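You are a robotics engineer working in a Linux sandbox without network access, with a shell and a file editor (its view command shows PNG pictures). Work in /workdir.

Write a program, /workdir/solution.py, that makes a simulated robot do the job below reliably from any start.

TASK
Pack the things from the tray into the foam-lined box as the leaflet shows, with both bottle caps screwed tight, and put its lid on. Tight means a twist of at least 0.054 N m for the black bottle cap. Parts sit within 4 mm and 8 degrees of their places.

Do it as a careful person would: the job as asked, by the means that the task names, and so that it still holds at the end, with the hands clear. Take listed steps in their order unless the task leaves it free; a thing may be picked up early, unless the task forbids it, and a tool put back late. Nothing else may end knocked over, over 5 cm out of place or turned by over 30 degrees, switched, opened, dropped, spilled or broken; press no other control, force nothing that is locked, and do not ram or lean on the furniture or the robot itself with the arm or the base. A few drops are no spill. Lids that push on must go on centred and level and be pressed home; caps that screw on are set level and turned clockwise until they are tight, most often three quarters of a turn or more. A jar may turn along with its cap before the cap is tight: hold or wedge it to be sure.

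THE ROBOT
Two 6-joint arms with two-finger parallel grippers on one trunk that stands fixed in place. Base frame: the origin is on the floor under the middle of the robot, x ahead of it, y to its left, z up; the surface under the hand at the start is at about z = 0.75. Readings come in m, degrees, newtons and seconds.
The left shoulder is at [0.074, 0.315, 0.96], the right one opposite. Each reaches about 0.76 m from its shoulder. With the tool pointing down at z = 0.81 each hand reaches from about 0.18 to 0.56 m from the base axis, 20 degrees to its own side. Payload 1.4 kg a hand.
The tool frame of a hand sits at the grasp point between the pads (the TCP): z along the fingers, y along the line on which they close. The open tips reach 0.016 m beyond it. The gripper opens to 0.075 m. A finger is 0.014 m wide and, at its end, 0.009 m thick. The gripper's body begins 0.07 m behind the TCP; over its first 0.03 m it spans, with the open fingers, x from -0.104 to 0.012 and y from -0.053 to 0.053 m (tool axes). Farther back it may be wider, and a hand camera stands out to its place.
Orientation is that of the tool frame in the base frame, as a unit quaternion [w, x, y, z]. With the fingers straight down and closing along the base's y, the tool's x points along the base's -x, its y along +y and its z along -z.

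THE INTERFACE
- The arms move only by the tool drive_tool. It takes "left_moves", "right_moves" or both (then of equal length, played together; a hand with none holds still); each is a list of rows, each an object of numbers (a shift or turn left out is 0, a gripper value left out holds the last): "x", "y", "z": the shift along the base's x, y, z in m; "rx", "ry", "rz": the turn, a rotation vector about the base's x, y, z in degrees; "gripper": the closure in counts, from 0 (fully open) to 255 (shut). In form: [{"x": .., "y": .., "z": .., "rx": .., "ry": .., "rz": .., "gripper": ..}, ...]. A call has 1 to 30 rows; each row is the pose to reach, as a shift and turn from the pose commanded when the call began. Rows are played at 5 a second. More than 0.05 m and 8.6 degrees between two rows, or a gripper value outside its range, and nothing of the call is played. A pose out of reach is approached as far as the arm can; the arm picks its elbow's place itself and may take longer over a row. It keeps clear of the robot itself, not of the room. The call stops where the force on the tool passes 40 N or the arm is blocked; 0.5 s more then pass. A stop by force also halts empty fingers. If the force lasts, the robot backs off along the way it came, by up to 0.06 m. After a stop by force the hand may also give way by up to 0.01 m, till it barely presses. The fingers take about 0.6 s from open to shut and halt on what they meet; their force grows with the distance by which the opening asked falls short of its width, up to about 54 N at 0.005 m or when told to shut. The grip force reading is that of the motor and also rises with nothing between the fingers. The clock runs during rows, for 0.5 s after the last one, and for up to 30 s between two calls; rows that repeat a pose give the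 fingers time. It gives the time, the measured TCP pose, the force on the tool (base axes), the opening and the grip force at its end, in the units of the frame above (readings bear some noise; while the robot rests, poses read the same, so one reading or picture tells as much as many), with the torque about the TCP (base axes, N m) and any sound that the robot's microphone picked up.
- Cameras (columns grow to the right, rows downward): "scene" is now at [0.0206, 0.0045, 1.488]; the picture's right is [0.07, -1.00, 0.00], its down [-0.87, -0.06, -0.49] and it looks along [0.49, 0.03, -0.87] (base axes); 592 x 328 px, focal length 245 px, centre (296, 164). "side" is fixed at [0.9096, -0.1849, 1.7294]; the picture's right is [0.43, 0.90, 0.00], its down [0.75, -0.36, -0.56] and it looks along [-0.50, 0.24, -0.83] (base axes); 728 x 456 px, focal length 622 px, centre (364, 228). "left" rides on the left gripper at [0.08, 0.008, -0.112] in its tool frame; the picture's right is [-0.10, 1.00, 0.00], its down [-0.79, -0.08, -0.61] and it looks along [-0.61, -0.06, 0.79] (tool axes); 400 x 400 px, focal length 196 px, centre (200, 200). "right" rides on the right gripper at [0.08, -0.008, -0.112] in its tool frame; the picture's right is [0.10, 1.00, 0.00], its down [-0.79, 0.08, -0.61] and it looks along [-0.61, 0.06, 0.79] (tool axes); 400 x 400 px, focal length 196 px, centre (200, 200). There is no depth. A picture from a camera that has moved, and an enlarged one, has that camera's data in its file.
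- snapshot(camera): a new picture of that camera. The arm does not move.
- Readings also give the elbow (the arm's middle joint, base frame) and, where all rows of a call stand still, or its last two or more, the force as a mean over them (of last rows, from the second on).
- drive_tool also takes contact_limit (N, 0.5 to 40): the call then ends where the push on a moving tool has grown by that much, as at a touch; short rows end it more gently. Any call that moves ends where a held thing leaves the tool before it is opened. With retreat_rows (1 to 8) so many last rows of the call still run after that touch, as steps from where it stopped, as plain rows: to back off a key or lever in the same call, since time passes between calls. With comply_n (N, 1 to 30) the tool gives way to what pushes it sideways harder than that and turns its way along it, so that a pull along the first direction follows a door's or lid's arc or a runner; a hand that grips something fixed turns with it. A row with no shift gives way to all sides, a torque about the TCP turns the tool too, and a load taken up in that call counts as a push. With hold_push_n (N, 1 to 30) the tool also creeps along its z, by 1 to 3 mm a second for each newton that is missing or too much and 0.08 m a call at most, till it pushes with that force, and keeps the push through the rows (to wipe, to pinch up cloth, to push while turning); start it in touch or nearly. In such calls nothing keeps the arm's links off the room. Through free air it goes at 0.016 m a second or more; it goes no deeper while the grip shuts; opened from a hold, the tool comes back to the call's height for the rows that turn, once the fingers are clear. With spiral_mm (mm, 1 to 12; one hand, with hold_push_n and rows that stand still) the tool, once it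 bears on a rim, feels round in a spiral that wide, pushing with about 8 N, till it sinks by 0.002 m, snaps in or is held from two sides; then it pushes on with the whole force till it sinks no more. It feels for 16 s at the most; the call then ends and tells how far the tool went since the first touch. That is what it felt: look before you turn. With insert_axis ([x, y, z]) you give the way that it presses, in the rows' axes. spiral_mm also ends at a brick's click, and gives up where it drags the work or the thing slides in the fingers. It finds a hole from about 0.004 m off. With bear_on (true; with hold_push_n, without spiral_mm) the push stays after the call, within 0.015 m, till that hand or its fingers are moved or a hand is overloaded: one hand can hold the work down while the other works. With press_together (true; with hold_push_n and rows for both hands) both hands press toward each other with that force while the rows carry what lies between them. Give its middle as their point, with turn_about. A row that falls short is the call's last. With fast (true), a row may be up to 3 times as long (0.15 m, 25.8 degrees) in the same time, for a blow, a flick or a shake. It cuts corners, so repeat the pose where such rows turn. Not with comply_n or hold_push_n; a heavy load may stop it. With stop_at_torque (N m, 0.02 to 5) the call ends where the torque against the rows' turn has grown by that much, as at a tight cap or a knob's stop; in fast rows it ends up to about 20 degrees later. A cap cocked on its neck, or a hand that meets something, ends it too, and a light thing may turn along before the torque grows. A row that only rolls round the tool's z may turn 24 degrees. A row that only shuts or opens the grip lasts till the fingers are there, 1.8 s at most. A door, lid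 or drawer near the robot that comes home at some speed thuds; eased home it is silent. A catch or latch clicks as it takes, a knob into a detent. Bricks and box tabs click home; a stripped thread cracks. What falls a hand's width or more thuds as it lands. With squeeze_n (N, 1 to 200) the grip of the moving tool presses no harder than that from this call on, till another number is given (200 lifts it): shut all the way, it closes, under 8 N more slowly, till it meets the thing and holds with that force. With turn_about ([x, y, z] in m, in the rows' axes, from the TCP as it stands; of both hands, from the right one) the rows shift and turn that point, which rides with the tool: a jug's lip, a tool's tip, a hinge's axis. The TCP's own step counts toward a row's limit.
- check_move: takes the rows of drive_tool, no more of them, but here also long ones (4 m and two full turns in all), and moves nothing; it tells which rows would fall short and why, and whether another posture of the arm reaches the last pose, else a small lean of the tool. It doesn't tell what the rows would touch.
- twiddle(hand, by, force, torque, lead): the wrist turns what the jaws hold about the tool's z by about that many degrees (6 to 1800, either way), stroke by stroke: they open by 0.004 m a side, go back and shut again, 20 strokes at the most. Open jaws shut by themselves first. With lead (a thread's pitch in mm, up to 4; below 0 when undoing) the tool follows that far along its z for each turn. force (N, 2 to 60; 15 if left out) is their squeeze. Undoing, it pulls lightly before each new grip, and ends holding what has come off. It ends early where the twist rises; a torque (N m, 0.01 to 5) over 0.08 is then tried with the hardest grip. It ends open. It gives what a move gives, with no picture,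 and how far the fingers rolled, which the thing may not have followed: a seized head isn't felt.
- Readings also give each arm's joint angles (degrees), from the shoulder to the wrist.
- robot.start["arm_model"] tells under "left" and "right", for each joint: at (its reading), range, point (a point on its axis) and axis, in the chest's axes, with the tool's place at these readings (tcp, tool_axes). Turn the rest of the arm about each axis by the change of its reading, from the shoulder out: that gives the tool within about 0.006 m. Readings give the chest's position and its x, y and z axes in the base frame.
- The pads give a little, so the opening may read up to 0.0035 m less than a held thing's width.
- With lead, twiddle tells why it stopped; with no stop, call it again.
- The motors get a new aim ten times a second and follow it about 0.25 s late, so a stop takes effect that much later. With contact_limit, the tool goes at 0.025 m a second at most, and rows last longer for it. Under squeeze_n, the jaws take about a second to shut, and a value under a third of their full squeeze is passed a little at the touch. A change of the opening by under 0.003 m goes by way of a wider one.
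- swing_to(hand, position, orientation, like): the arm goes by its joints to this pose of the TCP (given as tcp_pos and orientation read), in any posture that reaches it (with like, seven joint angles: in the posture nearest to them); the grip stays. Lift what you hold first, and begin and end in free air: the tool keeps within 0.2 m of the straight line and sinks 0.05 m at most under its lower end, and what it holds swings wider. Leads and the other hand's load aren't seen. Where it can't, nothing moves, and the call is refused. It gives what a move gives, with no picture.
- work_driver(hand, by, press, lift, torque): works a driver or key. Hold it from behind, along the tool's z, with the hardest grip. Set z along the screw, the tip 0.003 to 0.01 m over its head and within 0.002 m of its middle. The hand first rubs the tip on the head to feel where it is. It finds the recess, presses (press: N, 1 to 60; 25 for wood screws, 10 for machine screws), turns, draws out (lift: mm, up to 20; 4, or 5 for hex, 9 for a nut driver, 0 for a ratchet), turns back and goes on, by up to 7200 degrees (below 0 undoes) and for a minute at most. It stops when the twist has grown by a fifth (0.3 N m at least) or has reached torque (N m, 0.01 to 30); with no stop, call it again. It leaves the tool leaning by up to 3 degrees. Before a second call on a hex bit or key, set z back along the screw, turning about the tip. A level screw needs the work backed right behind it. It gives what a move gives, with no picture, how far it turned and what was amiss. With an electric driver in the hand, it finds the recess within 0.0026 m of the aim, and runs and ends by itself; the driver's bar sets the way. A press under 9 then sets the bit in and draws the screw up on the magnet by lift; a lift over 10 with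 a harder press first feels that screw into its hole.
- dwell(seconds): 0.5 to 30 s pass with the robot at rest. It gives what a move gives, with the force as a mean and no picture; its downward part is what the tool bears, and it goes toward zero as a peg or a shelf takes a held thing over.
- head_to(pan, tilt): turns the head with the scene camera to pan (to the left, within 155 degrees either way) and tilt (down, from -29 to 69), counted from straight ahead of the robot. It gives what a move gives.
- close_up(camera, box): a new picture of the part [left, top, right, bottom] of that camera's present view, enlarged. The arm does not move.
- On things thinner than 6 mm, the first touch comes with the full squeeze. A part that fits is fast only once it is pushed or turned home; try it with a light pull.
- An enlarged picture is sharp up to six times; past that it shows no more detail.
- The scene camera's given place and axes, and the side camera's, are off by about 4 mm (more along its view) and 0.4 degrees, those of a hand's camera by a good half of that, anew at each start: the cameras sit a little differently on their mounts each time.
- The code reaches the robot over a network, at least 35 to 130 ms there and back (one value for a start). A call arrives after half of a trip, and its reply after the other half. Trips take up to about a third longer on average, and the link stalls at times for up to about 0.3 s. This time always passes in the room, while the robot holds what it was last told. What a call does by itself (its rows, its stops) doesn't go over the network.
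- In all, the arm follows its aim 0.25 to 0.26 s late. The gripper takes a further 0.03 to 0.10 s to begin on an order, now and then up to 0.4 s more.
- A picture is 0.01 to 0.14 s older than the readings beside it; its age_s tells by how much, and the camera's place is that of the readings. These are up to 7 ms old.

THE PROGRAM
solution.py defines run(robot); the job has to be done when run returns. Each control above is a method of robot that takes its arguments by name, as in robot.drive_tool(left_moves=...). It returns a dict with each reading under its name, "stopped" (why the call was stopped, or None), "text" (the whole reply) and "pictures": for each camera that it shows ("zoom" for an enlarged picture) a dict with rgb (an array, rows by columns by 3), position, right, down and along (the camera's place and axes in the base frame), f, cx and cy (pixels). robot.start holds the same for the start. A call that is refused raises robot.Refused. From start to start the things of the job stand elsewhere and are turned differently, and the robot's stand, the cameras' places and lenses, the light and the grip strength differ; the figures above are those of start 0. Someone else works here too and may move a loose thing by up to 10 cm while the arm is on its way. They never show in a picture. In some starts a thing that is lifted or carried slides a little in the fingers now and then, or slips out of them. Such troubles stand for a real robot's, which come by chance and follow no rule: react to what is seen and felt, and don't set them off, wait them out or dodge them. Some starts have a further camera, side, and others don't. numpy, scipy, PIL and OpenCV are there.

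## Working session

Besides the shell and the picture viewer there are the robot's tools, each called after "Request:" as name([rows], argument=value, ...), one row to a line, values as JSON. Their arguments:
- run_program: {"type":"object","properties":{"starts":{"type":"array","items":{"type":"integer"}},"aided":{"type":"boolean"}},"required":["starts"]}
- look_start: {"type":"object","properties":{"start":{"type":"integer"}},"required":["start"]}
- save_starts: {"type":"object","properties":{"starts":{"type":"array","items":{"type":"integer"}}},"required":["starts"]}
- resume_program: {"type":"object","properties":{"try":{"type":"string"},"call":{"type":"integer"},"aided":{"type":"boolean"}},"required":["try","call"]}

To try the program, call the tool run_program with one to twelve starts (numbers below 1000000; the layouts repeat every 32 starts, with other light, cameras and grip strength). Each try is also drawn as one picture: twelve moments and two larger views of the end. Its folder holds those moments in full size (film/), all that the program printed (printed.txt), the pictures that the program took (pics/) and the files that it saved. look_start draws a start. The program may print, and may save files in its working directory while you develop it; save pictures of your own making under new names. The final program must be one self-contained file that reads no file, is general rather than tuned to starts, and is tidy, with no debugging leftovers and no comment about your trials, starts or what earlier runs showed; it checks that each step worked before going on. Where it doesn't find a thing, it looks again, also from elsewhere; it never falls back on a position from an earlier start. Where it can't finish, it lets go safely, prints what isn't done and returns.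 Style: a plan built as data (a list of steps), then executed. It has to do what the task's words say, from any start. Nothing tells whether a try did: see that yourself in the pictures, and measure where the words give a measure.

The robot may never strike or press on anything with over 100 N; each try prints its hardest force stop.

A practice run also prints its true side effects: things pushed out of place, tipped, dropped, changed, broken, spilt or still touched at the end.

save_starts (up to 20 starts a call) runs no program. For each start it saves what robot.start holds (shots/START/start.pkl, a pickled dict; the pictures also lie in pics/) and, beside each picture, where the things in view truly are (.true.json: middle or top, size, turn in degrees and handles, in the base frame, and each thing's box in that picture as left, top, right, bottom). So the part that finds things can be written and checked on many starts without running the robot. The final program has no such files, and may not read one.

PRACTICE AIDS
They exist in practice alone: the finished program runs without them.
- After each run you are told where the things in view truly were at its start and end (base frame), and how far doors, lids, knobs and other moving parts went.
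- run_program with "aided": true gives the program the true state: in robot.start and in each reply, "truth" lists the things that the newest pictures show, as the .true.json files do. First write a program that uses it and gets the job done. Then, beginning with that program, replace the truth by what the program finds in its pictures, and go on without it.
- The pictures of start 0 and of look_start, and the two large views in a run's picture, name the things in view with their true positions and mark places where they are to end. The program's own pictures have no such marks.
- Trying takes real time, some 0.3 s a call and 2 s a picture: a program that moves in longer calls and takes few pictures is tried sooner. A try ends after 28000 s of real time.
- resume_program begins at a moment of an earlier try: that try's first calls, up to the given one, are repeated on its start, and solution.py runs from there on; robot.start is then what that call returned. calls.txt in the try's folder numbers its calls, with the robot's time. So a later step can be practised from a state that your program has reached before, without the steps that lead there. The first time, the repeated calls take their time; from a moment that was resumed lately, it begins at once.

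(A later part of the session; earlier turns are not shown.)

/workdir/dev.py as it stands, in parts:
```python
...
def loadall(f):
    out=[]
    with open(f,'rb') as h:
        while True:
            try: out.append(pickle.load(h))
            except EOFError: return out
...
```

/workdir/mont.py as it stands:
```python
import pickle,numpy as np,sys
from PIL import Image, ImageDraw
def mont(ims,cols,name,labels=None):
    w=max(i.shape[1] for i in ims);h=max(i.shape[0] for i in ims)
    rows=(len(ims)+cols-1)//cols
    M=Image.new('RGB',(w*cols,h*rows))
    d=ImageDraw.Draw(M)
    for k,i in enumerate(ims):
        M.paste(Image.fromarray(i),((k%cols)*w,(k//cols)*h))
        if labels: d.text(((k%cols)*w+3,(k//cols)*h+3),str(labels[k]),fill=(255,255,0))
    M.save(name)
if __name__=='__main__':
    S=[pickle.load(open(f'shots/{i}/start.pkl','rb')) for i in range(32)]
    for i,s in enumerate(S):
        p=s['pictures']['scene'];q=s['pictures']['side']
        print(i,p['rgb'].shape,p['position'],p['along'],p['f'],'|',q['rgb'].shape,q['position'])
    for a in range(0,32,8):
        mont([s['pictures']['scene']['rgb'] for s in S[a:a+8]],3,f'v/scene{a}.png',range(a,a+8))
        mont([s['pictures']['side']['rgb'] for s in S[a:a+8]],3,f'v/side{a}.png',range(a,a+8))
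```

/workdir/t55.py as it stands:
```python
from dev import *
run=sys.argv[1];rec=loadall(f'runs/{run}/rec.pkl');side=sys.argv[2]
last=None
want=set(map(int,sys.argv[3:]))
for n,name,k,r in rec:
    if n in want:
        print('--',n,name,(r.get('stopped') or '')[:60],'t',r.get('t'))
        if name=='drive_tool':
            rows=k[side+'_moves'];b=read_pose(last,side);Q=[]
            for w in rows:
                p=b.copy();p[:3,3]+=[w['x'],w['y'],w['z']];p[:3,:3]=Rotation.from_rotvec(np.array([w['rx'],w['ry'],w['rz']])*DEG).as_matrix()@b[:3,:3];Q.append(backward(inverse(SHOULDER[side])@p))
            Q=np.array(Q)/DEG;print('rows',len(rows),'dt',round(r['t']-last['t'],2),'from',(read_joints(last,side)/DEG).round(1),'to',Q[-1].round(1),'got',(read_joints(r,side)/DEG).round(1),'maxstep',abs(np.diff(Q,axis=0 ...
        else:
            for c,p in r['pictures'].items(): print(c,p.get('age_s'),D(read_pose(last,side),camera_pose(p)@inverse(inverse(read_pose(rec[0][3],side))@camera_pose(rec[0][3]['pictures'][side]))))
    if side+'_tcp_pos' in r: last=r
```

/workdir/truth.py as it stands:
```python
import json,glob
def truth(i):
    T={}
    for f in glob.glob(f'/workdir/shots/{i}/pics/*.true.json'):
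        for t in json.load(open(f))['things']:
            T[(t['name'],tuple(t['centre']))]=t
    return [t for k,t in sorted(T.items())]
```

```bash
cd /workdir && cat src/10_geo.py; cat src/70_job.py
```

```text
"""Packs the travel kit as its leaflet shows and closes the box.

The cameras find the box, the tray, the lid and every part by fitting shape models to
edges in the pictures. Each arm is first calibrated against the box. A planner picks
grasps, and resting places where a part has to change hands or be stood up.
Lengths are in metres and angles in radians, unless a name or a comment says otherwise.
"""
import itertools
from collections import Counter
from dataclasses import dataclass
from functools import cache, partial

import cv2
import numpy as np
from scipy.ndimage import maximum_filter
from scipy.spatial import ConvexHull
from scipy.spatial.transform import Rotation

MM = 1e-3
DEG = np.pi / 180
X, Y, Z = 0, 1, 2
TABLE_Z = 0.75


class Trouble(Exception):
    """A step did not work."""


# ---------------------------------------------------------------- poses (4 x 4 matrices)

def turn(axis, angle):
    """Turn about one axis; an array of angles gives an array of poses."""
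    angle = np.asarray(angle, float)
    pose = np.zeros(angle.shape + (4, 4))
    i, j = (axis + 1) % 3, (axis + 2) % 3
    pose[..., axis, axis] = pose[..., 3, 3] = 1
    pose[..., i, i] = pose[..., j, j] = np.cos(angle)
    pose[..., j, i] = np.sin(angle)
    pose[..., i, j] = -np.sin(angle)
    return pose


def shift(x=0.0, y=0.0, z=0.0):
    """Translation; arrays give an array of poses."""
    point = np.stack(np.broadcast_arrays(x, y, z), -1)
    pose = np.tile(np.eye(4), point.shape[:-1] + (1, 1))
    pose[..., :3, 3] = point
    return pose


def to_pose(step):
    """Pose from a rotation vector and a translation."""
    pose = shift(*step[3:])
    pose[:3, :3] = Rotation.from_rotvec(step[:3]).as_matrix()
    return pose


def to_step(pose):
    """Rotation vector and translation of a pose."""
    return np.concatenate([Rotation.from_matrix(pose[..., :3, :3]).as_rotvec(), pose[..., :3, 3]], -1)


def inverse(pose):
    return np.linalg.inv(pose)


def apply(pose, points):
    return np.atleast_2d(points) @ np.swapaxes(pose[..., :3, :3], -1, -2) + pose[..., None, :3, 3]


def standing(x, y, z, yaw):
    return shift(x, y, z) @ turn(Z, yaw)


def yaw_of(pose):
    return np.arctan2(pose[..., 1, 0], pose[..., 0, 0])


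def gap(a, b):
    """Distance and angle between two poses."""
    step = to_step(inverse(a) @ b)
    return np.linalg.norm(step[3:]), np.linalg.norm(step[:3])


def blend(a, b, part):
    """The pose that lies the given part of the way from a to b."""
    return a @ to_pose(to_step(inverse(a) @ b) * part)


def unit(vectors):
    vectors = np.asarray(vectors, float)
    return vectors / np.maximum(np.linalg.norm(vectors, axis=-1, keepdims=True), 1e-12)


def spread(turns_deg, shifts_mm):
    """How unsure a pose is: a matrix whose columns are steps of one standard deviation, in its own axes."""
    return np.diag(np.r_[np.broadcast_to(turns_deg, 3) * DEG, np.broadcast_to(shifts_mm, 3) * MM] + 1e-7)


def lever(pose):
    """Takes small steps from the axes of a pose into the axes in which that pose is given."""
    axes = pose[:3, :3]
    return np.block([[axes, np.zeros((3, 3))], [np.cross(pose[:3, 3], axes.T).T, axes]])


# ---------------------------------------------------------------- kinematics

SHOULDER = {'left': shift(0.06, 0.3, 0.96), 'right': shift(0.06, -0.3, 0.96)}
POINT_DOWN = turn(Y, np.pi)
JOINT_AXES = (Z, Y, Y, Y, X, Z)
LINKS = (shift(0.02), shift(z=0.264), shift(0.245, 0, 0.06), shift(z=-0.074), shift(),
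         shift(-0.044, 0, -0.1663) @ POINT_DOWN)
JOINT_LOW = np.array([-148, -88, -88, -178, -88, -118]) * DEG
JOINT_HIGH = np.array([148, 118, 85, -2, 88, 118]) * DEG


def link_frames(joints):
    """The frame behind each joint and, last, the tool; all in the shoulder's frame."""
    frames, pose = [], np.eye(4)
    for i, (axis, link) in enumerate(zip(JOINT_AXES, LINKS)):
        frames.append(pose @ turn(axis, joints[..., i]))
        pose = frames[-1] @ link
    return frames + [pose]


def forward(joints):
    return link_frames(joints)[-1]


def backward(tool):
    """Joint angles for tool poses in the shoulder's frame; NaN where out of reach."""
    hand = tool @ inverse(LINKS[5])
    wrist = hand[..., :3, 3]
    swing = np.arctan2(wrist[..., 1], wrist[..., 0])
    m = turn(Z, -swing) @ hand
    pitch = np.arctan2(m[..., 0, 2], m[..., 2, 2])
    out = np.hypot(wrist[..., 0], wrist[..., 1]) - 0.02 + 0.074 * np.sin(pitch)
    up = wrist[..., 2] + 0.074 * np.cos(pitch)
    upper, fore = 0.264, np.hypot(0.245, 0.06)
    cosine = (out ** 2 + up ** 2 - upper ** 2 - fore ** 2) / (2 * upper * fore)
    bend = np.where(abs(cosine) <= 1, np.arccos(np.clip(cosine, -1, 1)), np.nan)
    lift = np.arctan2(out, up) - np.arctan2(fore * np.sin(bend), upper + fore * np.cos(bend))
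    elbow = bend - np.arctan2(0.245, 0.06)
    return np.stack([swing, lift, elbow, pitch - lift - elbow, -np.arcsin(np.clip(m[..., 1, 2], -1, 1)),
                     np.arctan2(m[..., 1, 0], m[..., 1, 1])], -1)


def weight_torques(joints):
    """Torque of the arm's own weight about each joint."""
    frames = link_frames(joints)
    at = [frame[..., :3, 3] for frame in frames]
    hand = (frames[6] @ [-0.04, 0, -0.09, 1])[..., :3]
    masses = [(1.3, (at[1] + at[2]) / 2), (1.0, (at[2] + at[3]) / 2), (0.4, (at[3] + at[4]) / 2), (0.35, at[4]),
              (0.6, hand)]
    torques = []
    for i, axis in enumerate(JOINT_AXES):
        lever = sum(mass * (place - at[i]) for mass, place in masses[max(i - 1, 0):])
        torques.append((np.cross(lever, [0, 0, -9.81]) * frames[i][..., :3, axis]).sum(-1))
    return np.stack(torques, -1)


# ---------------------------------------------------------------- what is where

CALIBRATION_ANGLES = [  # lean, sideways lean and roll of the tool, in degrees, for the left arm
    (15, 0, 0), (20, 12, -45), (15, -15, -90), (30, 15, -100), (35, -12, -30), (12, 18, 20), (30, -10, 60),
    (15, 12, 100), (8, -18, 85), (45, 0, 10)]
SURVEY_ANGLES = [(0, 0, 0), (10, 0, -90), (10, 0, 90), (25, 0, 0), (30, 0, -70), (30, 0, 70), (5, 0, -110),
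                 (5, 0, 110), (40, 0, 20), (10, 0, -40), (10, 0, 40), (40, 0, -20)]
FACING = np.arange(-125, -54, 2.5) * DEG    # how the box may be turned, or its opposite
SURVEY_CHANGES = [(0, 0, 0), (5, 12, -15), (8, -12, 15)]  # so that each survey looks from elsewhere than the last
TABLE = shift(0.5, 0, TABLE_Z), [block(1500, 2500, -100, 0)]
TABLE_LOAD = shift(0.5, 0, TABLE_Z), [block(1500, 2500, 0, 80)]
LEAFLET_SOLIDS = [block(400, 500, 0, 320, x=200, y=-250)]


class Lost(Trouble):
    """Something is not where it was."""


@dataclass(eq=False)
class Part:
    kind: str
    pose: np.ndarray
    place: str = None   # the name of its place in the box, once it is there
    turned: float = 0   # for a cap: how far it has been screwed on

    @property
    def shape(self):
        return SHAPES[self.kind]

    @property
    def body(self):
        return self.pose, self.shape.solids

    @property
    def corners(self):
        return apply(self.pose, self.shape.corners)

    def doubt(self, turns_deg, shifts_mm):
        """A spread about and along the base's axes."""
        return lever(inverse(self.pose) @ shift(*self.pose[:3, 3])) @ spread(turns_deg, shifts_mm)


def on_table(pose):
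    return standing(*pose[:2, 3], TABLE_Z, yaw_of(pose))


def grid(frame, xs, ys, step):
    """Points that cover a rectangle in a frame's plane."""
    x, y = np.meshgrid(np.arange(*xs, step), np.arange(*ys, step))
    return apply(frame, np.dstack([x, y, 0 * x]))


class Bench:
    """The arms, and what is known of the things on the table."""

    def __init__(self, robot):
        self.robot = robot
        self.arms = {side: Arm(robot, side) for side in ('left', 'right')}
        self.box = self.tray = self.lid = None
        self.lid_place = None   # where the lid lay on the table
        self.false_boxes = []
        self.parts = []
        self.phantoms = []  # what was taken for a part and turned out to be none
        self.surveys = 0
        self.leaflet_x = None   # the leaflet leans back from here, behind the box and on the right of the tray

    def holder(self):
        return next((arm for arm in self.arms.values() if arm.part), None)

    def holder_of(self, part):
        return next((arm for arm in self.arms.values() if arm.part is part), None)

    def loose(self, kind=None):
        """The parts that are neither packed nor held."""
        return [part for part in self.parts if not part.place and not self.holder_of(part) and kind in (None, part.kind)]

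    def packed(self, place):
        return next((part for part in self.parts if part.place == place), None)

    def missing(self):
        """The kind of each part that has not been found."""
        wanted = Counter(place.kind for place in PLACES.values()) - Counter(part.kind for part in self.parts)
        return [kind for kind in COLOURS for _ in range(wanted[kind])]

    def leaflet(self):
        return shift(self.leaflet_x, self.tray[Y, 3] - 0.18, TABLE_Z) @ turn(Y, 25 * DEG), LEAFLET_SOLIDS

    def things(self, *without):
        """The box, the tray and the parts that no hand holds."""
        return [(self.box, box_shape().solids), (self.tray, TRAY_SOLIDS),
                *(part.body for part in self.parts if part not in without and not self.holder_of(part))]

    def obstacles(self, *without):
        """All that is known to stand about."""
        return [TABLE] if self.tray is None else [TABLE, self.leaflet(), *self.things(*without)]

    def blockers(self, *without):
        """All that is known to block a view."""
        held = [(arm.tool @ arm.held, arm.part.shape.solids) for arm in self.arms.values() if arm.part not in (None, *without)]
        return self.things(*without) + held

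    def surroundings(self):
        """The obstacles for long moves, which keep above whatever may stand on the table unseen."""
        return self.obstacles() + [TABLE_LOAD]

    def park(self, *arms):
        for arm in arms or self.arms.values():
            if abs(arm.joints - arm.rest).max() > 3 * DEG:
                arm.travel(arm.rest, self.surroundings())

    def call(self, arm):
        """Makes room for an arm."""
        self.park(*(other for other in self.arms.values() if other is not arm))
        return arm

    # ------------------------------------------------------------ the box, the tray and the lid

    def overview(self, camera):
        self.park()
        return View(self.robot.snapshot(camera=camera)['pictures'][camera])

    def spot(self, shape, views, middle, reach, yaws, other_than=()):
        """Finds a large thing that stands level, within some reach of a point."""
        guesses = [guess for view in views for guess in sweep(shape, view, middle, reach, yaws, 4 * MM, 6)]
        fits = [refine(shape, guess, views, spread((0, 0, 5), (20, 20, 3)), 4 * MM) for guess in guesses]
        found = max(fits, key=lambda one: one.support * one.count / (one.count + 50)
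                    - any(np.less(gap(one.pose, pose), (0.02, 10 * DEG)).all() for pose in other_than))
        LOG('spot', round(found.support, 2), found.count, found.pose[:3, 3], yaw_of(found.pose) / DEG)
        return found

    def prepare(self):
        """Finds the box and the tray with the fixed cameras, and calibrates both arms against the box."""
        shape, facings = box_shape(spacing=6), np.r_[FACING, FACING + np.pi]
        views = {camera: self.overview(camera) for camera in ('scene', 'side') if camera in self.robot.start['pictures']}
        boxes = {camera: self.spot(shape, [view], (0.42, -0.05, TABLE_Z), (0.25, 0.35), facings, self.false_boxes)
                 for camera, view in views.items()}
        camera, found = max(boxes.items(), key=lambda item: item[1].support)
        self.box = on_table(found.pose)
        self.leaflet_x = apply(self.box, BOX.corners)[:, X].max()
        trays = [self.spot(TRAY, [view], self.box[:3, 3] + [0.05, 0.33, 0], (0.15, 0.13), np.arange(-15, 16, 1.5) * DEG)
                 for view in views.values()]
        self.tray = on_table(max(trays, key=lambda tray: tray.support).pose)
        for side in ('right', 'left'):
            good = self.calibrate(self.arms[side])
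            again = refine(shape, found.pose, [self.overview(camera)], spread(0.05, 0.3), 1 * MM)
            LOG('still', round(found.support, 2), round(again.support, 2))
            if again.support < found.support - 0.07:
                raise Lost('the box was moved')
            if not good:
                self.false_boxes = [self.box]
                raise Trouble(f'the {side} camera has not seen enough of the box')

    def look_about(self, arm, middle):
        """Pictures from a hand's camera of what lies round a point."""
        return self.tour(arm, grid(shift(*middle), (-0.18, 0.181), (-0.18, 0.181), 0.06).reshape(-1, 3) + [0, 0, 0.04], 3)

    def find_lid(self):
        """Finds the lid on the table: near its last place or, at first, on the right of the box."""
        middle = self.lid_place[:3, 3] if self.lid else self.box[:3, 3] - [0, 0.35, 0]
        found = self.spot(LID, self.look_about(self.arms['right'], middle), middle, (0.2, 0.2), np.arange(-180, 0, 2.5) * DEG)
        if found.support < 0.5:
            raise Trouble('the lid was not found')
        if not self.lid:
            self.lid = Part('lid', None)
            self.parts.append(self.lid)
        self.lid.pose = self.lid_place = on_table(found.pose)

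    def follow_box(self):
        """Finds the box anew; tells whether it has been moved."""
        views = self.look_about(self.arms['left' if self.arms['right'].part else 'right'], self.box[:3, 3])
        found = self.spot(self.box_edges(6), views, self.box[:3, 3], (0.14, 0.14), yaw_of(self.box) + np.arange(-45, 46, 2.5) * DEG)
        LOG('follow', D(self.box, found.pose))
        if found.support < 0.5:
            raise Trouble('the box was not found')
        before = self.box
        self.move_box(on_table(found.pose))
        return gap(before, self.box)[0] > 0.008

    def box_edges(self, spacing):
        return box_shape(frozenset(part.place for part in self.parts), spacing)

    def move_box(self, pose):
        for part in self.parts:
            if part.place:
                part.pose = pose @ inverse(self.box) @ part.pose
        self.box = pose

    def fit_box(self, views, near, sigma):
        """The box's pose as it shows round a pose near which the hand is to work."""
        found = fit(self.box_edges(3), self.box, views, lever(inverse(self.box) @ near) @ sigma, self.blockers()[1:])
        LOG(' box', round(found.support, 2), found.count, D(near, found.pose @ inverse(self.box) @ near))
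        [SHOW(view, box_shape(), found.pose) for view in views]
        if found.count > 25 and found.support < 0.6:
            raise Lost('the box is not where it was')
        return found.pose

    def check_box(self, views, near, sigma):
        self.move_box(self.fit_box(views, near, sigma))

    def calibrate(self, arm):
        """Learns how far an arm's readings are off, from pictures of the box; tells whether enough of them agree."""
        self.call(arm).model = ArmModel(arm.side, arm.model.mount)
        mirror = np.array([1, 1, 1] if arm.side == 'left' else [1, -1, -1])
        points = apply(self.box, [(x * MM, y * MM, FOAM_TOP * MM) for x, y, *_ in POCKETS.values()])
        misfits = np.zeros(0)
        for angles in CALIBRATION_ANGLES:
            doubt = 1 / (1 + len(misfits))
            tool = arm.vantage(points, mirror * angles, 0.875 + 0.075 * doubt + np.array([0, 0.03, 0.06]),
                               self.surroundings(), 0.03 + 0.05 * doubt, (4 + 12 * doubt) * DEG)
            if tool is None:
                continue
            arm.travel(tool, self.surroundings(), opening=0, margin=0.03 + 0.03 * doubt)
            view = arm.look()
            found = align(box_shape(), self.box, view, int(15 + 45 * doubt))
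            if found.support > 0.55:
                arm.model.learn(arm.joints, view.pose, found, self.box)
                misfits = arm.model.solve()
        LOG('cal', arm.side, misfits.round(1))
        return (misfits < 2).sum() >= 6

    # ------------------------------------------------------------ the parts

    def tour(self, arm, points, count):
        """Pictures from several sides that between them show the points."""
        views, need = [], np.ones(len(points))
        for angles in np.array(SURVEY_ANGLES[:count]) + SURVEY_CHANGES[self.surveys % len(SURVEY_CHANGES)]:
            tool = self.call(arm).vantage(points, angles, [0.87, 0.9, 0.93], self.surroundings(), 0.025, 4 * DEG, need)
            if tool is not None:
                arm.travel(tool, self.surroundings(), opening=0)
                views.append(arm.look())
                views[-1].blockers += [(arm.tool @ arm.held, arm.part.shape.solids)] if arm.part else []
                near = np.linalg.norm(points - views[-1].pose[:3, 3], axis=1) < 0.36
                need[views[-1].sees(points) & near] *= 0.35
        return views

    def ground(self, points):
        """The points, put on what lies under them."""
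        heights = np.full(points.shape[:-1], TABLE_Z)
        for pose, half, height in ((self.tray, TRAY.high, TRAY_FLOOR), (self.lid.pose, LID.high, LID_TOP),
                                   (self.box, BOX.high, FOAM_TOP)):
            heights[(abs(apply(inverse(pose), points)) < half)[..., :2].all(-1)] = TABLE_Z + height * MM
        return np.concatenate([points[..., :2], heights[..., None]], -1)

    def survey(self):
        """Makes sure of the parts that are known and seeks the others: about the tray, then the box, then the lid."""
        left, right = self.arms.values()
        area = self.tray, (-0.22, 0.33), (-0.19, 0.31)
        views = self.tour(left, grid(*area, 0.06).reshape(-1, 3) + [0.03, 0.03, 0.03], 12)
        self.place_tray(views)
        grey = tone_of(views, grid(self.tray, (-0.16, 0.16), (-0.14, 0.14), 0.01), 'tray')
        self.seek(left, views, grey, area, [(self.box, BOX.solids)])
        if self.missing():
            area = self.box, (-0.22, 0.22), (-0.2, 0.2)
            views = self.tour(left, grid(*area, 0.06).reshape(-1, 3) + [0, 0, 0.03], 9)
            self.seek(left, views, grey, area, [(self.box, box_shape().solids)])
        if self.missing() or any(part is not self.lid and part.pose[Y, 3] < self.box[Y, 3] for part in self.loose()):
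            area = self.lid.pose, (-0.25, 0.25), (-0.2, 0.2)
            views = self.tour(right, grid(*area, 0.06).reshape(-1, 3) + [0, 0, 0.03], 9)
            grey = tone_of(views, grid(self.lid.pose @ shift(z=LID_TOP * MM), (-0.13, 0.13), (-0.09, 0.09), 0.01), 'white')
            self.seek(right, views, grey, area, [(self.box, BOX.solids)])
        self.surveys, self.phantoms = self.surveys + 1, []
        if self.missing():
            raise Trouble('not found: ' + ', '.join(self.missing()))

    def place_tray(self, views):
        fits = []
        for x, y in ((0, 0), (0.035, 0), (-0.035, 0), (0, 0.035), (0, -0.035), (0.07, 0), (-0.07, 0)):
            fits.append(fit(TRAY, self.tray @ shift(x, y), views, spread((0.1, 0.1, 1.5), (12, 12, 1)), self.blockers()[2:]))
            LOG('tray', round(fits[-1].support, 2), fits[-1].count, D(self.tray, fits[-1].pose))
            if fits[-1].support > 0.72:
                break
        self.tray = on_table(max(fits, key=lambda found: found.support).pose)

    def seek(self, arm, views, grey, area, known):
        """Forgets the loose parts that the views show to be gone, and adds the missing ones that they show."""
        for part in self.loose():
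            found = self.glance(part, [view for view in views if Search.distance(view, part.pose[:3, 3]) < 0.4])
            if found.count > 60 and found.support < 0.45:
                LOG('gone', part.kind, found.support, found.count)
                self.forget(part)
        if not self.missing():
            return
        search = Search(views, grey, self.ground(grid(*area, SEARCH_CELL)))
        for body in known + [part.body for part in self.parts if not self.holder_of(part)]:
            search.exclude(*body)
        for sure in (True, False, False):
            for kind in self.missing():
                mark, pose = search.best(kind, False, self.phantoms)
                if mark < 0.8 and not sure:
                    mark, pose = max((mark, pose), search.best(kind, True, self.phantoms), key=lambda one: one[0])
                LOG('seek', kind, sure, round(mark, 2), pose[:3, 3], pose[2, 2].round(1))
                part = Part(kind, pose)
                if mark > 0.8 or (mark > 0.6 and not sure and self.confirm(arm, part)):
                    self.parts.append(part)
                    search.exclude(*part.body)

    def study(self, arm, part):
        """Enlarged pictures of a part from three sides."""
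        views = []
        for angles in SURVEY_ANGLES[:6]:
            tool = self.call(arm).vantage(part.corners, angles, [0.87, 0.9, 0.93], self.surroundings(), 0.025, 4 * DEG)
            if tool is not None and len(views) < 3:
                arm.travel(tool, self.surroundings())
                views.append(arm.look(part.corners, 0.02))
        return views

    def confirm(self, arm, part):
        """Whether pictures from close by show a part that may be there."""
        views = self.study(arm, part)
        found = fit(part.shape, part.pose, views, part.doubt((1, 1, 4), (3, 3, 1)), self.blockers())
        LOG('confirm', part.kind, round(found.support, 2), found.count, D(part.pose, found.pose))
        if found.support < 0.5:
            self.phantoms.append(part)
            return False
        part.pose = found.pose
        return True

    def glance(self, part, views):
        return refine(part.shape, part.pose, views, part.doubt((0.3, 0.3, 1.5), (2, 2, 1)), 2 * MM, self.blockers(part))

    def sight(self, arm, part, turns_deg, shifts_mm, border=0.01):
        """Looks at a part where it rests and brings its pose up to date, unless it is hidden."""
        view = arm.look(part.corners, border)
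        found = fit(part.shape, part.pose, [view], part.doubt(turns_deg, shifts_mm), self.blockers(part))
        LOG(' sight', round(found.support, 2), found.count, D(part.pose, found.pose))
        SHOW(view, part.shape, found.pose)
        if found.support > 0.36 and found.count > 15:
            part.pose = found.pose
        elif found.count > 30:
            self.forget(part)
            raise Lost(f'the {part.kind} is not where it was')

    def forget(self, part):
        """Leaves a part to be sought anew."""
        if part is not self.lid and not part.place:
            self.parts.remove(part)

    def check_around(self, arm):
        """Makes sure that the things under a hand, which it must keep clear of, have not been moved."""
        view = arm.look()
        found = refine(self.box_edges(4), self.box, [view], spread(0.5, 3), 3 * MM, self.blockers()[1:])
        LOG(' around box', round(found.support, 2), found.count)
        if found.count > 100 and found.support < 0.4:
            raise Lost('the box is not where it was')
        for part in self.loose():
            if np.linalg.norm(part.pose[:2, 3] - arm.tool[:2, 3]) < 0.2:
                found = self.glance(part, [view])
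                if found.count > 25 and found.support < 0.45:
                    wide = found.support
                    view_of_it = arm.look(part.corners, 0.02)
                    found = fit(part.shape, part.pose, [view_of_it], part.doubt((0.5, 0.5, 3), (3, 3, 2)), self.blockers(part))
                    LOG(' around', part.kind, round(wide, 2), round(found.support, 2), found.count)
                    if found.count > 25 and found.support < 0.33:
                        self.forget(part)
                        raise Lost(f'the {part.kind} is not where it was')
```

```bash
cd /workdir && cat src/60_plan.py src/45_room.py
```

```text
# ---------------------------------------------------------------- grasps and ways from place to place

LIFT = 0.09         # how far a hand goes straight up from a grasp, and comes straight down
FINGER_GAP = 0.004  # between each open finger and the part
LEAST_ROOM = 0.002  # between the hand and anything else
CARRY_COST = 2.0
HOLDS = {  # the width, depth and height of what the fingers may close on, in mm, if not the whole part
    'teal bottle': (24, 24, 52), 'brown bottle': (24, 24, 52), 'charger': (27, 27, 40), 'heater': (50, 27, 53),
    'adaptor': (60, 30, 46), 'red reel': (38, 18, 54), 'white reel': (38, 18, 54), 'green tube': (99, 18, 54),
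    'white tube': (99, 18, 54), 'lid': (44, 14, 18)}
LOW_STYLES = {'cap': [(0, 0, 1.5, 0), (0, 0, -1.5, 0.5)], 'lid': [(0, 0, 5, 0), (0, 0, 2, 0.3)]}


@dataclass
class Grasps:
    tools: np.ndarray   # poses of the tool in the part's frame
    widths: np.ndarray
    costs: np.ndarray


@cache
def grasps_for(kind):
    """Ways to hold a part: across each of its axes, from all round, deep or shallow, in the middle or near a corner."""
    shape = SHAPES[kind]
    size = np.array(HOLDS[kind]) * MM if kind in HOLDS else shape.size
    middle, half, rows = np.array([0, 0, size[Z] / 2]), np.minimum(size, shape.size) / 2, []
    if kind == 'lid':
        middle[Z] = shape.size[Z] - half[Z]
    for axis, sign, angle in itertools.product((X, Y, Z), (-1, 1), np.arange(-165, 181, 15) * DEG):
        if size[axis] > 0.067 or (axis == Z and kind in HOLDS):
            continue
        across = sign * np.eye(3)[axis]
        along = to_pose(np.r_[across * angle, 0, 0, 0])[:3, :3] @ ([0, 0, -1] if axis != Z else [0, -1, 0])
        tool = np.eye(4)
        tool[:3, :3] = np.c_[np.cross(across, along), across, along]
        side = -np.sign(along.round(3))
        main = side * (abs(along) > abs(along).max() - 1e-3) * ([1, 1, 1] if abs(along[Z]) < 0.1 else [0, 0, 1])
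        top = side * [0, 0, 1] if abs(along[Z]) > 0.1 else main
        styles = [(top, 16, 10, 0), (top, 16, 6, 0.05), (top, 14, 3, 0.2), (side, 14, 7, 0.3), (side, 8, 3, 1.0)]
        for toward, inset, depth, cost in LOW_STYLES.get(kind, styles):
            point = middle + toward * np.maximum(half - inset * MM, 0)
            pose = shift(*(point + along * (depth - 16) * MM)) @ tool
            rows.append((pose, size[axis], cost + (0 if axis == Y else 0.25) + (point[X] / 0.022) ** 2))
    if kind == 'cap':
        rows = [(turn(Z, yaw) @ pose, width, cost) for pose, width, cost in rows for yaw in np.arange(0, 180, 15) * DEG
                if abs(pose[Y, Y]) > 0.9 and pose[Z, Z] < -0.4]
    tools, widths, costs = map(np.array, zip(*rows))
    _, first = np.unique(tools.reshape(-1, 16).round(4), axis=0, return_index=True)
    hand, body = (hand_solids(24), shape.solids[:1]) if kind == 'lid' else (hand_solids(40)[8:], shape.solids)
    first = first[clearance(hand, tools[first], [(np.eye(4), body)]) > 3 * MM]
    return Grasps(tools[first], widths[first], costs[first])


@cache
def askew_grasps(kind):
    """Grasps for an upright part that is too far off for a square one: the fingers meet its faces at an angle."""
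    square, shape = grasps_for(kind), SHAPES[kind]
    keep = (square.tools[:, 2, 2] < -0.4) & (abs(square.tools[:, 2, 1]) < 0.1) & (square.widths < 0.04)
    bases, rows = square.tools[keep], []
    size = np.minimum(np.array(HOLDS.get(kind, (999,) * 3)) * MM, shape.size)
    grid = np.meshgrid(*(np.linspace(-side / 2, side / 2, int(side / 0.004) + 2) for side in size))
    body = np.stack(grid, -1).reshape(-1, 3) + [0, 0, size[Z] / 2]
    for twist, tilt in itertools.product((-30, -15, 0, 15, 30), (-40, -30, -20, -10, 0, 10, 20, 30, 40)):
        angle = np.hypot(twist, tilt)
        if not 0 < angle < 43:
            continue
        level = shift(*bases[:, :3, 3].T) @ turn(Z, np.arctan2(-bases[:, 0, 1], bases[:, 1, 1]))
        tools = level @ turn(Z, twist * DEG) @ turn(X, tilt * DEG) @ inverse(level) @ bases
        tools = tools @ shift(z=square.widths[keep] / 2 * np.tan(abs(tilt) * DEG))
        x, y, z = np.moveaxis(apply(inverse(tools), body), -1, 0)
        between = (x < 0.009) & (x > np.where(z > 0.005, -0.008, -0.05)) & (z < 0.017)
        low, high = np.where(between, y, 1).min(1), np.where(between, y, -1).max(1)
        good = (0.01 < high - low) & (high - low < WIDEST - 0.012)
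        rows.append((tools[good] @ shift(y=(low + high)[good] / 2), np.ceil((high - low)[good] / 0.004 + 0.5) * 0.004,
                     square.costs[keep][good] + (angle / 25) ** 2))
    return Grasps(*map(np.concatenate, zip(*rows)))


def open_hand(width):
    return hand_solids(round(min(width + 2 * FINGER_GAP, WIDEST) / MM), round(FINGER_GAP / MM) + 1)


def reach_costs(arm, tools):
    """What it costs to work at these tool poses, by their slant and reach alone; infinite where it can't be done."""
    slant = np.arccos(np.clip(-tools[..., 2, 2], -1, 1))
    camera_up = tools[..., 2, 0] > 0
    costs = np.full(slant.shape, np.inf)
    upright = (abs(tools[..., 2, 1]) < 0.72) & (slant < np.where(camera_up, 46, 76) * DEG)
    leeway = np.minimum(arm.model.leeway(tools[upright]), arm.model.leeway(shift(z=0.03) @ tools[upright]))
    strain = 3 * np.maximum(1 - leeway / (10 * DEG), 0) ** 2 + (slant[upright] / (50 * DEG)) ** 2 * (1 + camera_up[upright])
    costs[upright] = np.where(leeway > 1.5 * DEG, 0.5 * strain, np.inf)
    return costs


def station_costs(arm, pose, grasps, obstacles, least=LEAST_ROOM):
    """What it costs to take a part from a pose, or leave it there, with each grasp."""
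    tools = pose @ grasps.tools
    costs = reach_costs(arm, tools)
    for width in np.unique(grasps.widths):
        index = np.flatnonzero(np.isfinite(costs) & (grasps.widths == width))
        room = np.full(len(index), 0.009)
        for height in (0, 0.012, 0.028, 0.05, LIFT):
            left = room > least
            if left.any():
                raised = arm.above(tools[index[left]], height)
                room[left] = np.minimum(room[left], clearance(open_hand(width), raised, obstacles, 0.009))
                room[left] *= arm.model.leeway(raised) > 1 * DEG
        costs[index] += np.where(room > least, 2.5 * (1 - room / 0.009) ** 2, np.inf)
    for tool in arm.mishaps:
        costs += 3 * np.exp(-((tools - tool)[:, :3] ** 2).sum(1) @ [8, 8, 8, 2000])
    return costs


@dataclass
class Leg:
    """One carry: an arm takes a part by a grasp and leaves it at its place or, if not final, at a resting place."""
    arm: Arm
    grasp: np.ndarray
    width: float
    end: np.ndarray
    final: bool
    cost: float


def first_leg(arms, grasps, take, leave, ends, rests, obstacles, direct):
    """The first carry of the cheapest chain of carries that ends at one of the ends.

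    Take and leave (for each end) are the costs for each arm and grasp. The resting places come as poses and costs,
    and are checked for room only once a chain uses them.
    """
    carry = CARRY_COST + np.tile(grasps.costs, len(arms))
    if not np.isfinite(take).any() or not np.isfinite(leave).any():
        return None
    stops, checked = np.full((1, len(carry)), np.inf), set()
    if not direct or (take + carry + leave.min(0)).min() > 2.1 * CARRY_COST:
        poses, prices = rests()
        stops = np.concatenate([reach_costs(arm, poses[:, None] @ grasps.tools) for arm in arms], 1)
        stops = np.vstack([stops + prices[:, None] / 2, np.full(len(carry), np.inf)]).astype(np.float32)
    for _ in range(250):
        levels = [carry + leave.min(0)]  # what is still to pay with a part in hand and so many stops ahead
        totals = [take + levels[0] + (0 if direct else np.inf)]
        while len(levels) < 4 and np.min(totals) > 1.1 * CARRY_COST * (len(levels) + 1):
            levels.append(carry + (stops + (stops + levels[-1]).min(1)[:, None]).min(0))
            totals.append(take + levels[-1])
        count, first = np.unravel_index(np.argmin(totals), np.shape(totals))
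        if not np.isfinite(totals[count][first]):
            return None
        chain, held = [], first
        for level in levels[:count][::-1]:
            chain.append(int((stops[:, held] + (stops + level).min(1)).argmin()))
            held = (stops[chain[-1]] + level).argmin()
        if checked.issuperset(chain):
            arm, index = divmod(first, len(grasps.tools))
            end = poses[chain[0]] if chain else ends[leave[:, first].argmin()]
            return Leg(arms[arm], grasps.tools[index], grasps.widths[index], end, not chain, totals[count][first])
        for k in set(chain) - checked:
            stops[k] = np.concatenate([station_costs(arm, poses[k], grasps, obstacles) for arm in arms]) + prices[k] / 2
            checked.add(k)
    return None


def postures(shape):
    """The ways in which a part can rest on a flat surface, upright first."""
    result = []
    for tip in (np.eye(4), turn(X, np.pi / 2), turn(Y, np.pi / 2)):
        corners = np.vstack([apply(tip, solid.corners) - [0, 0, solid.radius] for solid in shape.solids])
        result.append(shift(*-apply(tip, shape.middle)[0, :2], -corners[:, 2].min()) @ tip)
    return result


def resting_places(shape, surface, half, obstacles, upright):
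    """Free poses on a level surface of the given half sizes, and what each costs for being near other things."""
    xs, ys = (axis.ravel() for axis in np.meshgrid(*(np.linspace(0.012 - side, side - 0.012, 21) for side in half)))
    places = surface @ shift(xs, ys)
    free = clearance([drum(2, 9, 60)], places, obstacles, 0.07)
    kept = []
    for i in np.argsort(-free.round(3) - 0.1 * np.hypot(xs, ys), kind='stable'):
        if free[i] > 0.02 and all(np.hypot(xs[i] - xs[k], ys[i] - ys[k]) > 0.03 for k in kept):
            kept.append(i)
    poses = np.concatenate([(places[kept][:, None] @ turn(Z, np.arange(0, 360 if k else 180, 15) * DEG) @ posture)
                            .reshape(-1, 4, 4) for k, posture in enumerate(postures(shape)[:1 if upright else 3])])
    room = clearance([block(*shape.size[:2] / MM, 0, shape.size[Z] / MM)], poses, obstacles, 0.04)
    good = (abs(apply(inverse(surface) @ poses, shape.corners)[..., :2]) < half).all((1, 2)) & (room > 0.012)
    return poses[good], 1.5 * (1 - room[good] / 0.04) ** 2


def squared(held, kind, part):
    """How a part sits in the tool's frame once the fingers have centred it and turned it some of the way square."""
    pads, axis = np.array([0, 0, 0.01]), abs(held[Y, :3]).argmax()
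    across = unit(held[:3, :2] @ held[Y, :2]) if kind == 'cap' and axis != Z else held[:3, axis] * np.sign(held[Y, axis])
    offset = across * (across @ (apply(held, SHAPES[kind].middle)[0] - pads))
    twist = unit(np.cross(across, [0, 1, 0])) * np.arccos(min(across[Y], 1))
    return shift(*pads) @ to_pose(np.r_[twist * part, 0, 0, 0]) @ shift(*-pads - offset) @ held


# ---------------------------------------------------------------- keeping clear of things

@cache
def directions(solid):
    """The distinct directions of a solid's faces and of its edges."""
    def distinct(vectors):
        same = abs(vectors @ vectors.T) > 0.999
        return vectors[~np.tril(same, -1).any(1)]
    return distinct(solid.planes[:, :3]), distinct(unit([b - a for a, b, *_ in solid.edges()]))


def separation(solid, poses, half):
    """The widest gap along any axis between a solid, at each pose, and a block about the origin."""
    faces, edges = (vectors @ np.swapaxes(poses[:, :3, :3], 1, 2) for vectors in directions(solid))
    crossed = np.cross(edges[:, :, None], np.eye(3)).reshape(len(poses), -1, 3)
    axes = unit(np.concatenate([np.broadcast_to(np.eye(3), (len(poses), 3, 3)), faces, crossed + [0, 0, 1e-9]], 1))
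    extent = axes @ np.swapaxes(apply(poses, solid.corners), 1, 2)
    return (np.maximum(extent.min(2), -extent.max(2)) - abs(axes) @ half).max(1) - solid.radius


def clearance(solids, poses, obstacles, enough=0.03):
    """The least distance from solids, at each of the poses, to the bounds of (pose, solids) obstacles."""
    poses = np.asarray(poses).reshape(-1, 4, 4)
    least = np.full(len(poses), enough)
    blocks = [(pose @ shift(*solid.middle), solid.half) for pose, group in obstacles for solid in group]
    if not blocks or not len(poses):
        return least
    into, halves = inverse(np.array([pose for pose, _ in blocks])), np.array([half for _, half in blocks])
    for solid in solids:
        middles = apply(into, apply(poses, solid.middle)[:, 0])
        bounds = np.linalg.norm(np.maximum(abs(middles) - halves[:, None], 0), axis=2) - solid.reach
        for i in np.argsort(bounds.min(1)):
            near = (bounds[i] < least) & (least > 0)
            if near.any():
                least[near] = np.minimum(least[near], separation(solid, into[i] @ poses[near], halves[i]))
    return least
```

```bash
cd /workdir && python - <<'E'
from dev import *
import glob,re
for d in sorted(glob.glob('runs/03*_start*')+glob.glob('runs/029_start*')):
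    try: R=loadall(d+'/rec.pkl')
    except Exception: continue
    for n,name,k,r in R:
        for l in r.get('text','').split('\n'):
            if 'out of reach' in l:
                side=l.split()[0]
                print(d,n,len(k.get(side+'_moves',[])),l[58:170],r[side+'_joint angles'],r[side+'_tcp_pos'])
E
sed -n '/^\[34[0-9] /,/^\[38[5-9] /p' runs/031_start109/log.txt | cut -c1-200 | head -40; python t55.py 031_start109 left 356 384
```

```text
runs/030_start103 55 4 row 3 (row 3: joint 4 at its end (1 is at the shoulder); short by 0.009 m and 1.0 degrees) [8.0, 52.0, 0.0, 41.6, 71.9, 87.0, 105.0] [0.5945, 0.1735, 0.9397]
runs/031_start108 224 4 row 3 (row 3: the arm would meet the robot's body; short by 0.005 m and 0.0 degrees) [16.9, 1.2, 0.0, 154.4, 11.5, 96.3, 16.1] [0.2469, 0.2493, 0.7814]
runs/031_start108 225 1 row 1 (row 1: the arm would meet the robot's body; short by 0.007 m and 1.0 degrees) [16.9, 1.6, 0.0, 154.8, 11.0, 96.3, 16.1] [0.2456, 0.2499, 0.7796]
runs/031_start108 226 1 row 1 (row 1: the arm would meet the robot's body; short by 0.005 m and 0.0 degrees) [16.9, 1.6, 0.0, 154.8, 11.0, 96.3, 16.1] [0.2456, 0.25, 0.7796]
runs/031_start108 227 1 row 1 (row 1: the arm would meet the robot's body; short by 0.004 m and 0.0 degrees) [16.9, 1.7, 0.0, 154.8, 11.0, 96.3, 16.1] [0.2454, 0.25, 0.7793]
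runs/031_start108 228 1 row 1 (row 1: the arm would meet the robot's body; short by 0.004 m and 0.0 degrees) [16.9, 1.7, 0.0, 154.8, 11.0, 96.3, 16.1] [0.2454, 0.25, 0.7793]
runs/031_start108 229 1 row 1 (row 1: the arm would meet the robot's body; short by 0.005 m and 0.0 degrees) [16.9, 1.7, 0.0, 154.8, 11.0, 96.3, 16.1] [0.2454, 0.25, 0.7793]
runs/031_start108 230 1 row 1 (row 1: the arm would meet the robot's body; short by 0.004 m and 0.0 degrees) [16.9, 1.7, 0.0, 154.8, 11.0, 96.3, 16.1] [0.2453, 0.25, 0.7793]
runs/031_start108 231 1 row 1 (row 1: the arm would meet the robot's body; short by 0.004 m and 0.0 degrees) [16.9, 1.7, 0.0, 154.8, 11.0, 96.3, 16.1] [0.2453, 0.25, 0.7793]
runs/031_start108 571 5  row 3 (row 3: the arm would meet the robot's body; short by 0.008 m and 0.0 degrees) [72.7, 44.7, 0.0, 76.5, 55.1, 91.2, -71.8] [0.2365, 0.1145, 0.8323]
runs/031_start109 356 26 row 19 (row 19: joint 4 at its end (1 is at the shoulder); short by 0.012 m and 7.0 degrees) [22.6, 57.0, 0.0, 25.5, 88.9, 90.3, -8.3] [0.496, 0.1264, 0.9508]
runs/031_start109 384 20 row 15 (row 15: the arm can't take that pose from this posture; short by 0.01 m and 2.0 degrees) [9.6, 65.6, 0.0, 20.9, 66.6, 104.1, 51.6] [0.6402, 0.2084, 0.9139]
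runs/031_start109 413 20 row 15 (row 15: the arm can't take that pose from this posture; short by 0.014 m and 4.0 degrees) [10.1, 67.3, 0.0, 17.0, 69.6, 104.9, 51.6] [0.6366, 0.2064, 0.915]
runs/031_start109 442 20 row 15 (row 15: the arm can't take that pose from this posture; short by 0.019 m and 5.0 degrees) [9.3, 65.9, 0.0, 15.8, 67.8, 104.3, 49.6] [0.6474, 0.2125, 0.9381]
runs/031_start109 470 20 row 15 (row 15: the arm can't take that pose from this posture; short by 0.01 m and 2.0 degrees) [9.8, 67.0, 0.0, 18.9, 68.1, 104.4, 51.9] [0.6384, 0.208, 0.9096]
runs/031_start110 740 4  row 2 (row 2: the arm would meet the robot's body; short by 0.006 m and 0.0 degrees) [70.7, 53.7, 0.0, 63.6, 65.3, 89.1, -107.6] [0.2557, 0.1409, 0.8161]
runs/031_start113 145 18 row 13 (row 13: the arm would meet the robot's body; short by 0.011 m and 3.0 degrees) [4.3, -14.4, 0.0, 141.3, 40.7, 91.7, 1.6] [0.2543, 0.2893, 0.8725]
runs/031_start113 193 19 row 14 (row 14: the arm would meet the robot's body; short by 0.015 m and 1.0 degrees) [0.7, -13.3, 0.0, 142.6, 37.9, 91.9, 0.5] [0.2575, 0.3027, 0.8641]
runs/031_start113 236 18 row 13 (row 13: the arm would meet the robot's body; short by 0.01 m and 1.0 degrees) [1.4, -12.8, 0.0, 142.2, 38.6, 91.6, 2.0] [0.2561, 0.2982, 0.8642]
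runs/031_start113 283 18 row 13 (row 13: the arm would meet the robot's body; short by 0.009 m and 0.0 degrees) [2.6, -13.8, 0.0, 142.3, 38.7, 92.1, 2.6] [0.2562, 0.2953, 0.867]
runs/031_start113 330 16 row 11 (row 11: the arm would meet the robot's body; short by 0.014 m and 1.0 degrees) [2.1, -14.7, 0.0, 141.5, 40.4, 92.8, 1.7] [0.2553, 0.2994, 0.8724]
runs/031_start113 381 15 row 10 (row 10: the arm would meet the robot's body; short by 0.011 m and 1.0 degrees) [0.9, -14.0, 0.0, 142.1, 39.0, 91.3, 1.2] [0.2564, 0.2999, 0.8681]
runs/031_start113 429 17 row 12 (row 12: the arm would meet the robot's body; short by 0.012 m and 1.0 degrees) [1.2, -13.7, 0.0, 142.2, 38.7, 91.5, 1.0] [0.2573, 0.2994, 0.867]
[342 590s 61c]  sight 0.66 162 [-0.1 -0.4 -0.6 | -0.1 0.2 -0.5]
[343 590s 61c]  around box 0.0 0
[346 592s 61c]  sight 0.71 176 [-0.2 0.6 -0.0 | -0.1 0.0 0.0]
[347 594s 61c]  down [-0.2 1.3 -1.5 | -0.2 0.0 0.3] [ 3.9  0.3 -0.1]
[350 596s 61c]  last sight 0.74 224 [-0.0 0.8 -0.5 | -0.1 0.0 -0.1]
[351 597s 61c]  grip 0.0225 0.032 [-0.4 0.7 -0.5 | -0.3 -0.2 -0.0] [-1.6 -0.5 -0.2]
[355 600s 61c]  askew [(np.float64(0.86), '[0.0 -0.9 0.2 | -0.4 0.2 0.1]'), (np.float64(0.86), '[0.0 -0.9 0.2 | -0.3 0.2 0.1]'), (np.float64(0.72), '[-3.5 1.1 -0.1 | 1.6 2.9 -0.4]'), (np.float64(0.71)
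[355 600s 62c]  hold 0.86 0.86 118 [-0.0 0.0 0.0 | 0.0 0.0 0.0] [-0.0 -0.0 0.0 | -0.0 0.0 -0.0]
[355 600s 62c]  opening 0.0225
[355 600s 62c]  replanned True 3.7131834757690374
[356 606s 62c] TROUBLE pack the soap and the batteries Trouble('the left arm was stopped: out of reach') travel:878<hover:1791<deliver:1752<pack:1740<attempt:2128
[356 606s 62c] == pack the soap and the batteries 2
[364 626s 64c] spot 0.83 1473 [ 0.391 -0.05   0.75 ] -94.6594340835504
[364 626s 64c] follow [1.0 -0.1 0.2 | 0.3 0.3 0.3]
[371 643s 66c] spot 0.92 878 [ 0.364 -0.379  0.75 ] -90.77570431104394
[384 674s 66c] TROUBLE pack the soap and the batteries Trouble('the left arm was stopped: out of reach') travel:878<tour:1494<survey:1513<recover:2095<attempt:2128
[384 674s 66c] == pack the soap and the batteries 2
[393 697s 68c] spot 0.84 1414 [ 0.391 -0.05   0.75 ] -94.56138175436615
[393 697s 68c] follow [-0.4 -0.0 -0.4 | -0.0 0.0 0.1]
[400 714s 70c] spot 0.91 876 [ 0.364 -0.379  0.75 ] -90.82300957267375
[413 746s 71c] TROUBLE pack the soap and the batteries Trouble('the left arm was stopped: out of reach') travel:878<tour:1494<survey:1513<recover:2095<attempt:2128
[413 746s 71c] == pack the soap and the batteries 2
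[422 768s 74c] spot 0.83 1407 [ 0.391 -0.05   0.75 ] -94.67727675116771
[422 768s 74c] follow [0.4 0.2 -0.1 | 0.0 0.0 -0.1]
[429 787s 75c] spot 0.92 875 [ 0.364 -0.379  0.75 ] -90.84264773932037
[442 818s 76c] TROUBLE pack the soap and the batteries Trouble('the left arm was stopped: out of reach') travel:878<tour:1494<survey:1513<recover:2095<attempt:2128
[442 818s 76c] == pack the soap and the batteries 2
[450 839s 78c] spot 0.83 1412 [ 0.392 -0.05   0.75 ] -94.55223332303038
[450 839s 78c] follow [-0.2 0.0 -0.4 | -0.0 0.0 0.1]
[457 857s 79c] spot 0.92 878 [ 0.364 -0.378  0.75 ] -90.87586048998122
[470 888s 80c] TROUBLE pack the soap and the batteries Trouble('the left arm was stopped: out of reach') travel:878<tour:1494<survey:1513<recover:2095<attempt:2128
[470 888s 80c] == pack the soap and the batteries 2
[479 910s 82c] spot 0.82 1412 [ 0.391 -0.05   0.75 ] -94.64128285090844
[479 910s 82c] follow [0.1 -0.2 0.0 | -0.0 0.0 -0.1]
[486 928s 83c] spot 0.92 874 [ 0.364 -0.379  0.75 ] -90.80086485279159
[514 992s 85c] tray 0.78 761 [-0.5 1.4 -1.4 | 0.1 0.1 0.3]
[514 992s 86c]  replanned True 3.7139880587408873
[517 1001s 87c]  hold 0.53 0.57 118 [-0.0 1.3 -0.0 | 1.2 0.1 -0.3] [-6.5 2.3 -1.3 | 1.4 5.3 0.3]
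[517 1001s 87c]  box 0.82 554 [-0.4 1.1 -0.0 | 0.1 -0.1 -0.2]
[520 1004s 87c]  hold 0.4 0.55 98 [-0.2 0.6 0.0 | 0.5 0.0 0.3] [-6.7 1.2 0.0 | 0.9 6.5 -0.3]
-- 356 drive_tool  t 605.7
rows 26 dt 5.4 from [  8.1  56.2 -48.4 -15.6  -1.1  78.3] to [-39.4  50.3 -51.5  -7.9   4.9 -50.7] got [-22.6  57.  -64.5  -1.1   0.3  -8.4] maxstep [2.4 3.  1.1 1.3 0.6 5.7] [22.6, 57.0, 0.0, 25.5, 88.9, 90.3, -8.3] ['left hand out of reach, approached as far as the arm can: row 19 (row 19: joint 4 at its end (1 is at the shoulder); short by 0.012 m and 7.0 degrees)']
-- 384 drive_tool  t 674.5
rows 20 dt 3.7 from [ 10.8  -4.7  40.4 -61.7  19.6 -69.3] to [-11.   54.  -45.9 -42.4  12.8  54.5] got [ -9.7  65.3 -68.3 -23.9  14.1  51.6] maxstep [1.5 4.  5.9 1.3 0.5 8.3] [9.6, 65.6, 0.0, 20.9, 66.6, 104.1, 51.6] ["left hand out of reach, approached as far as the arm can: row 15 (row 15: the arm can't take that pose from this posture; short by 0.01 m and 2.0 degrees)"]
```

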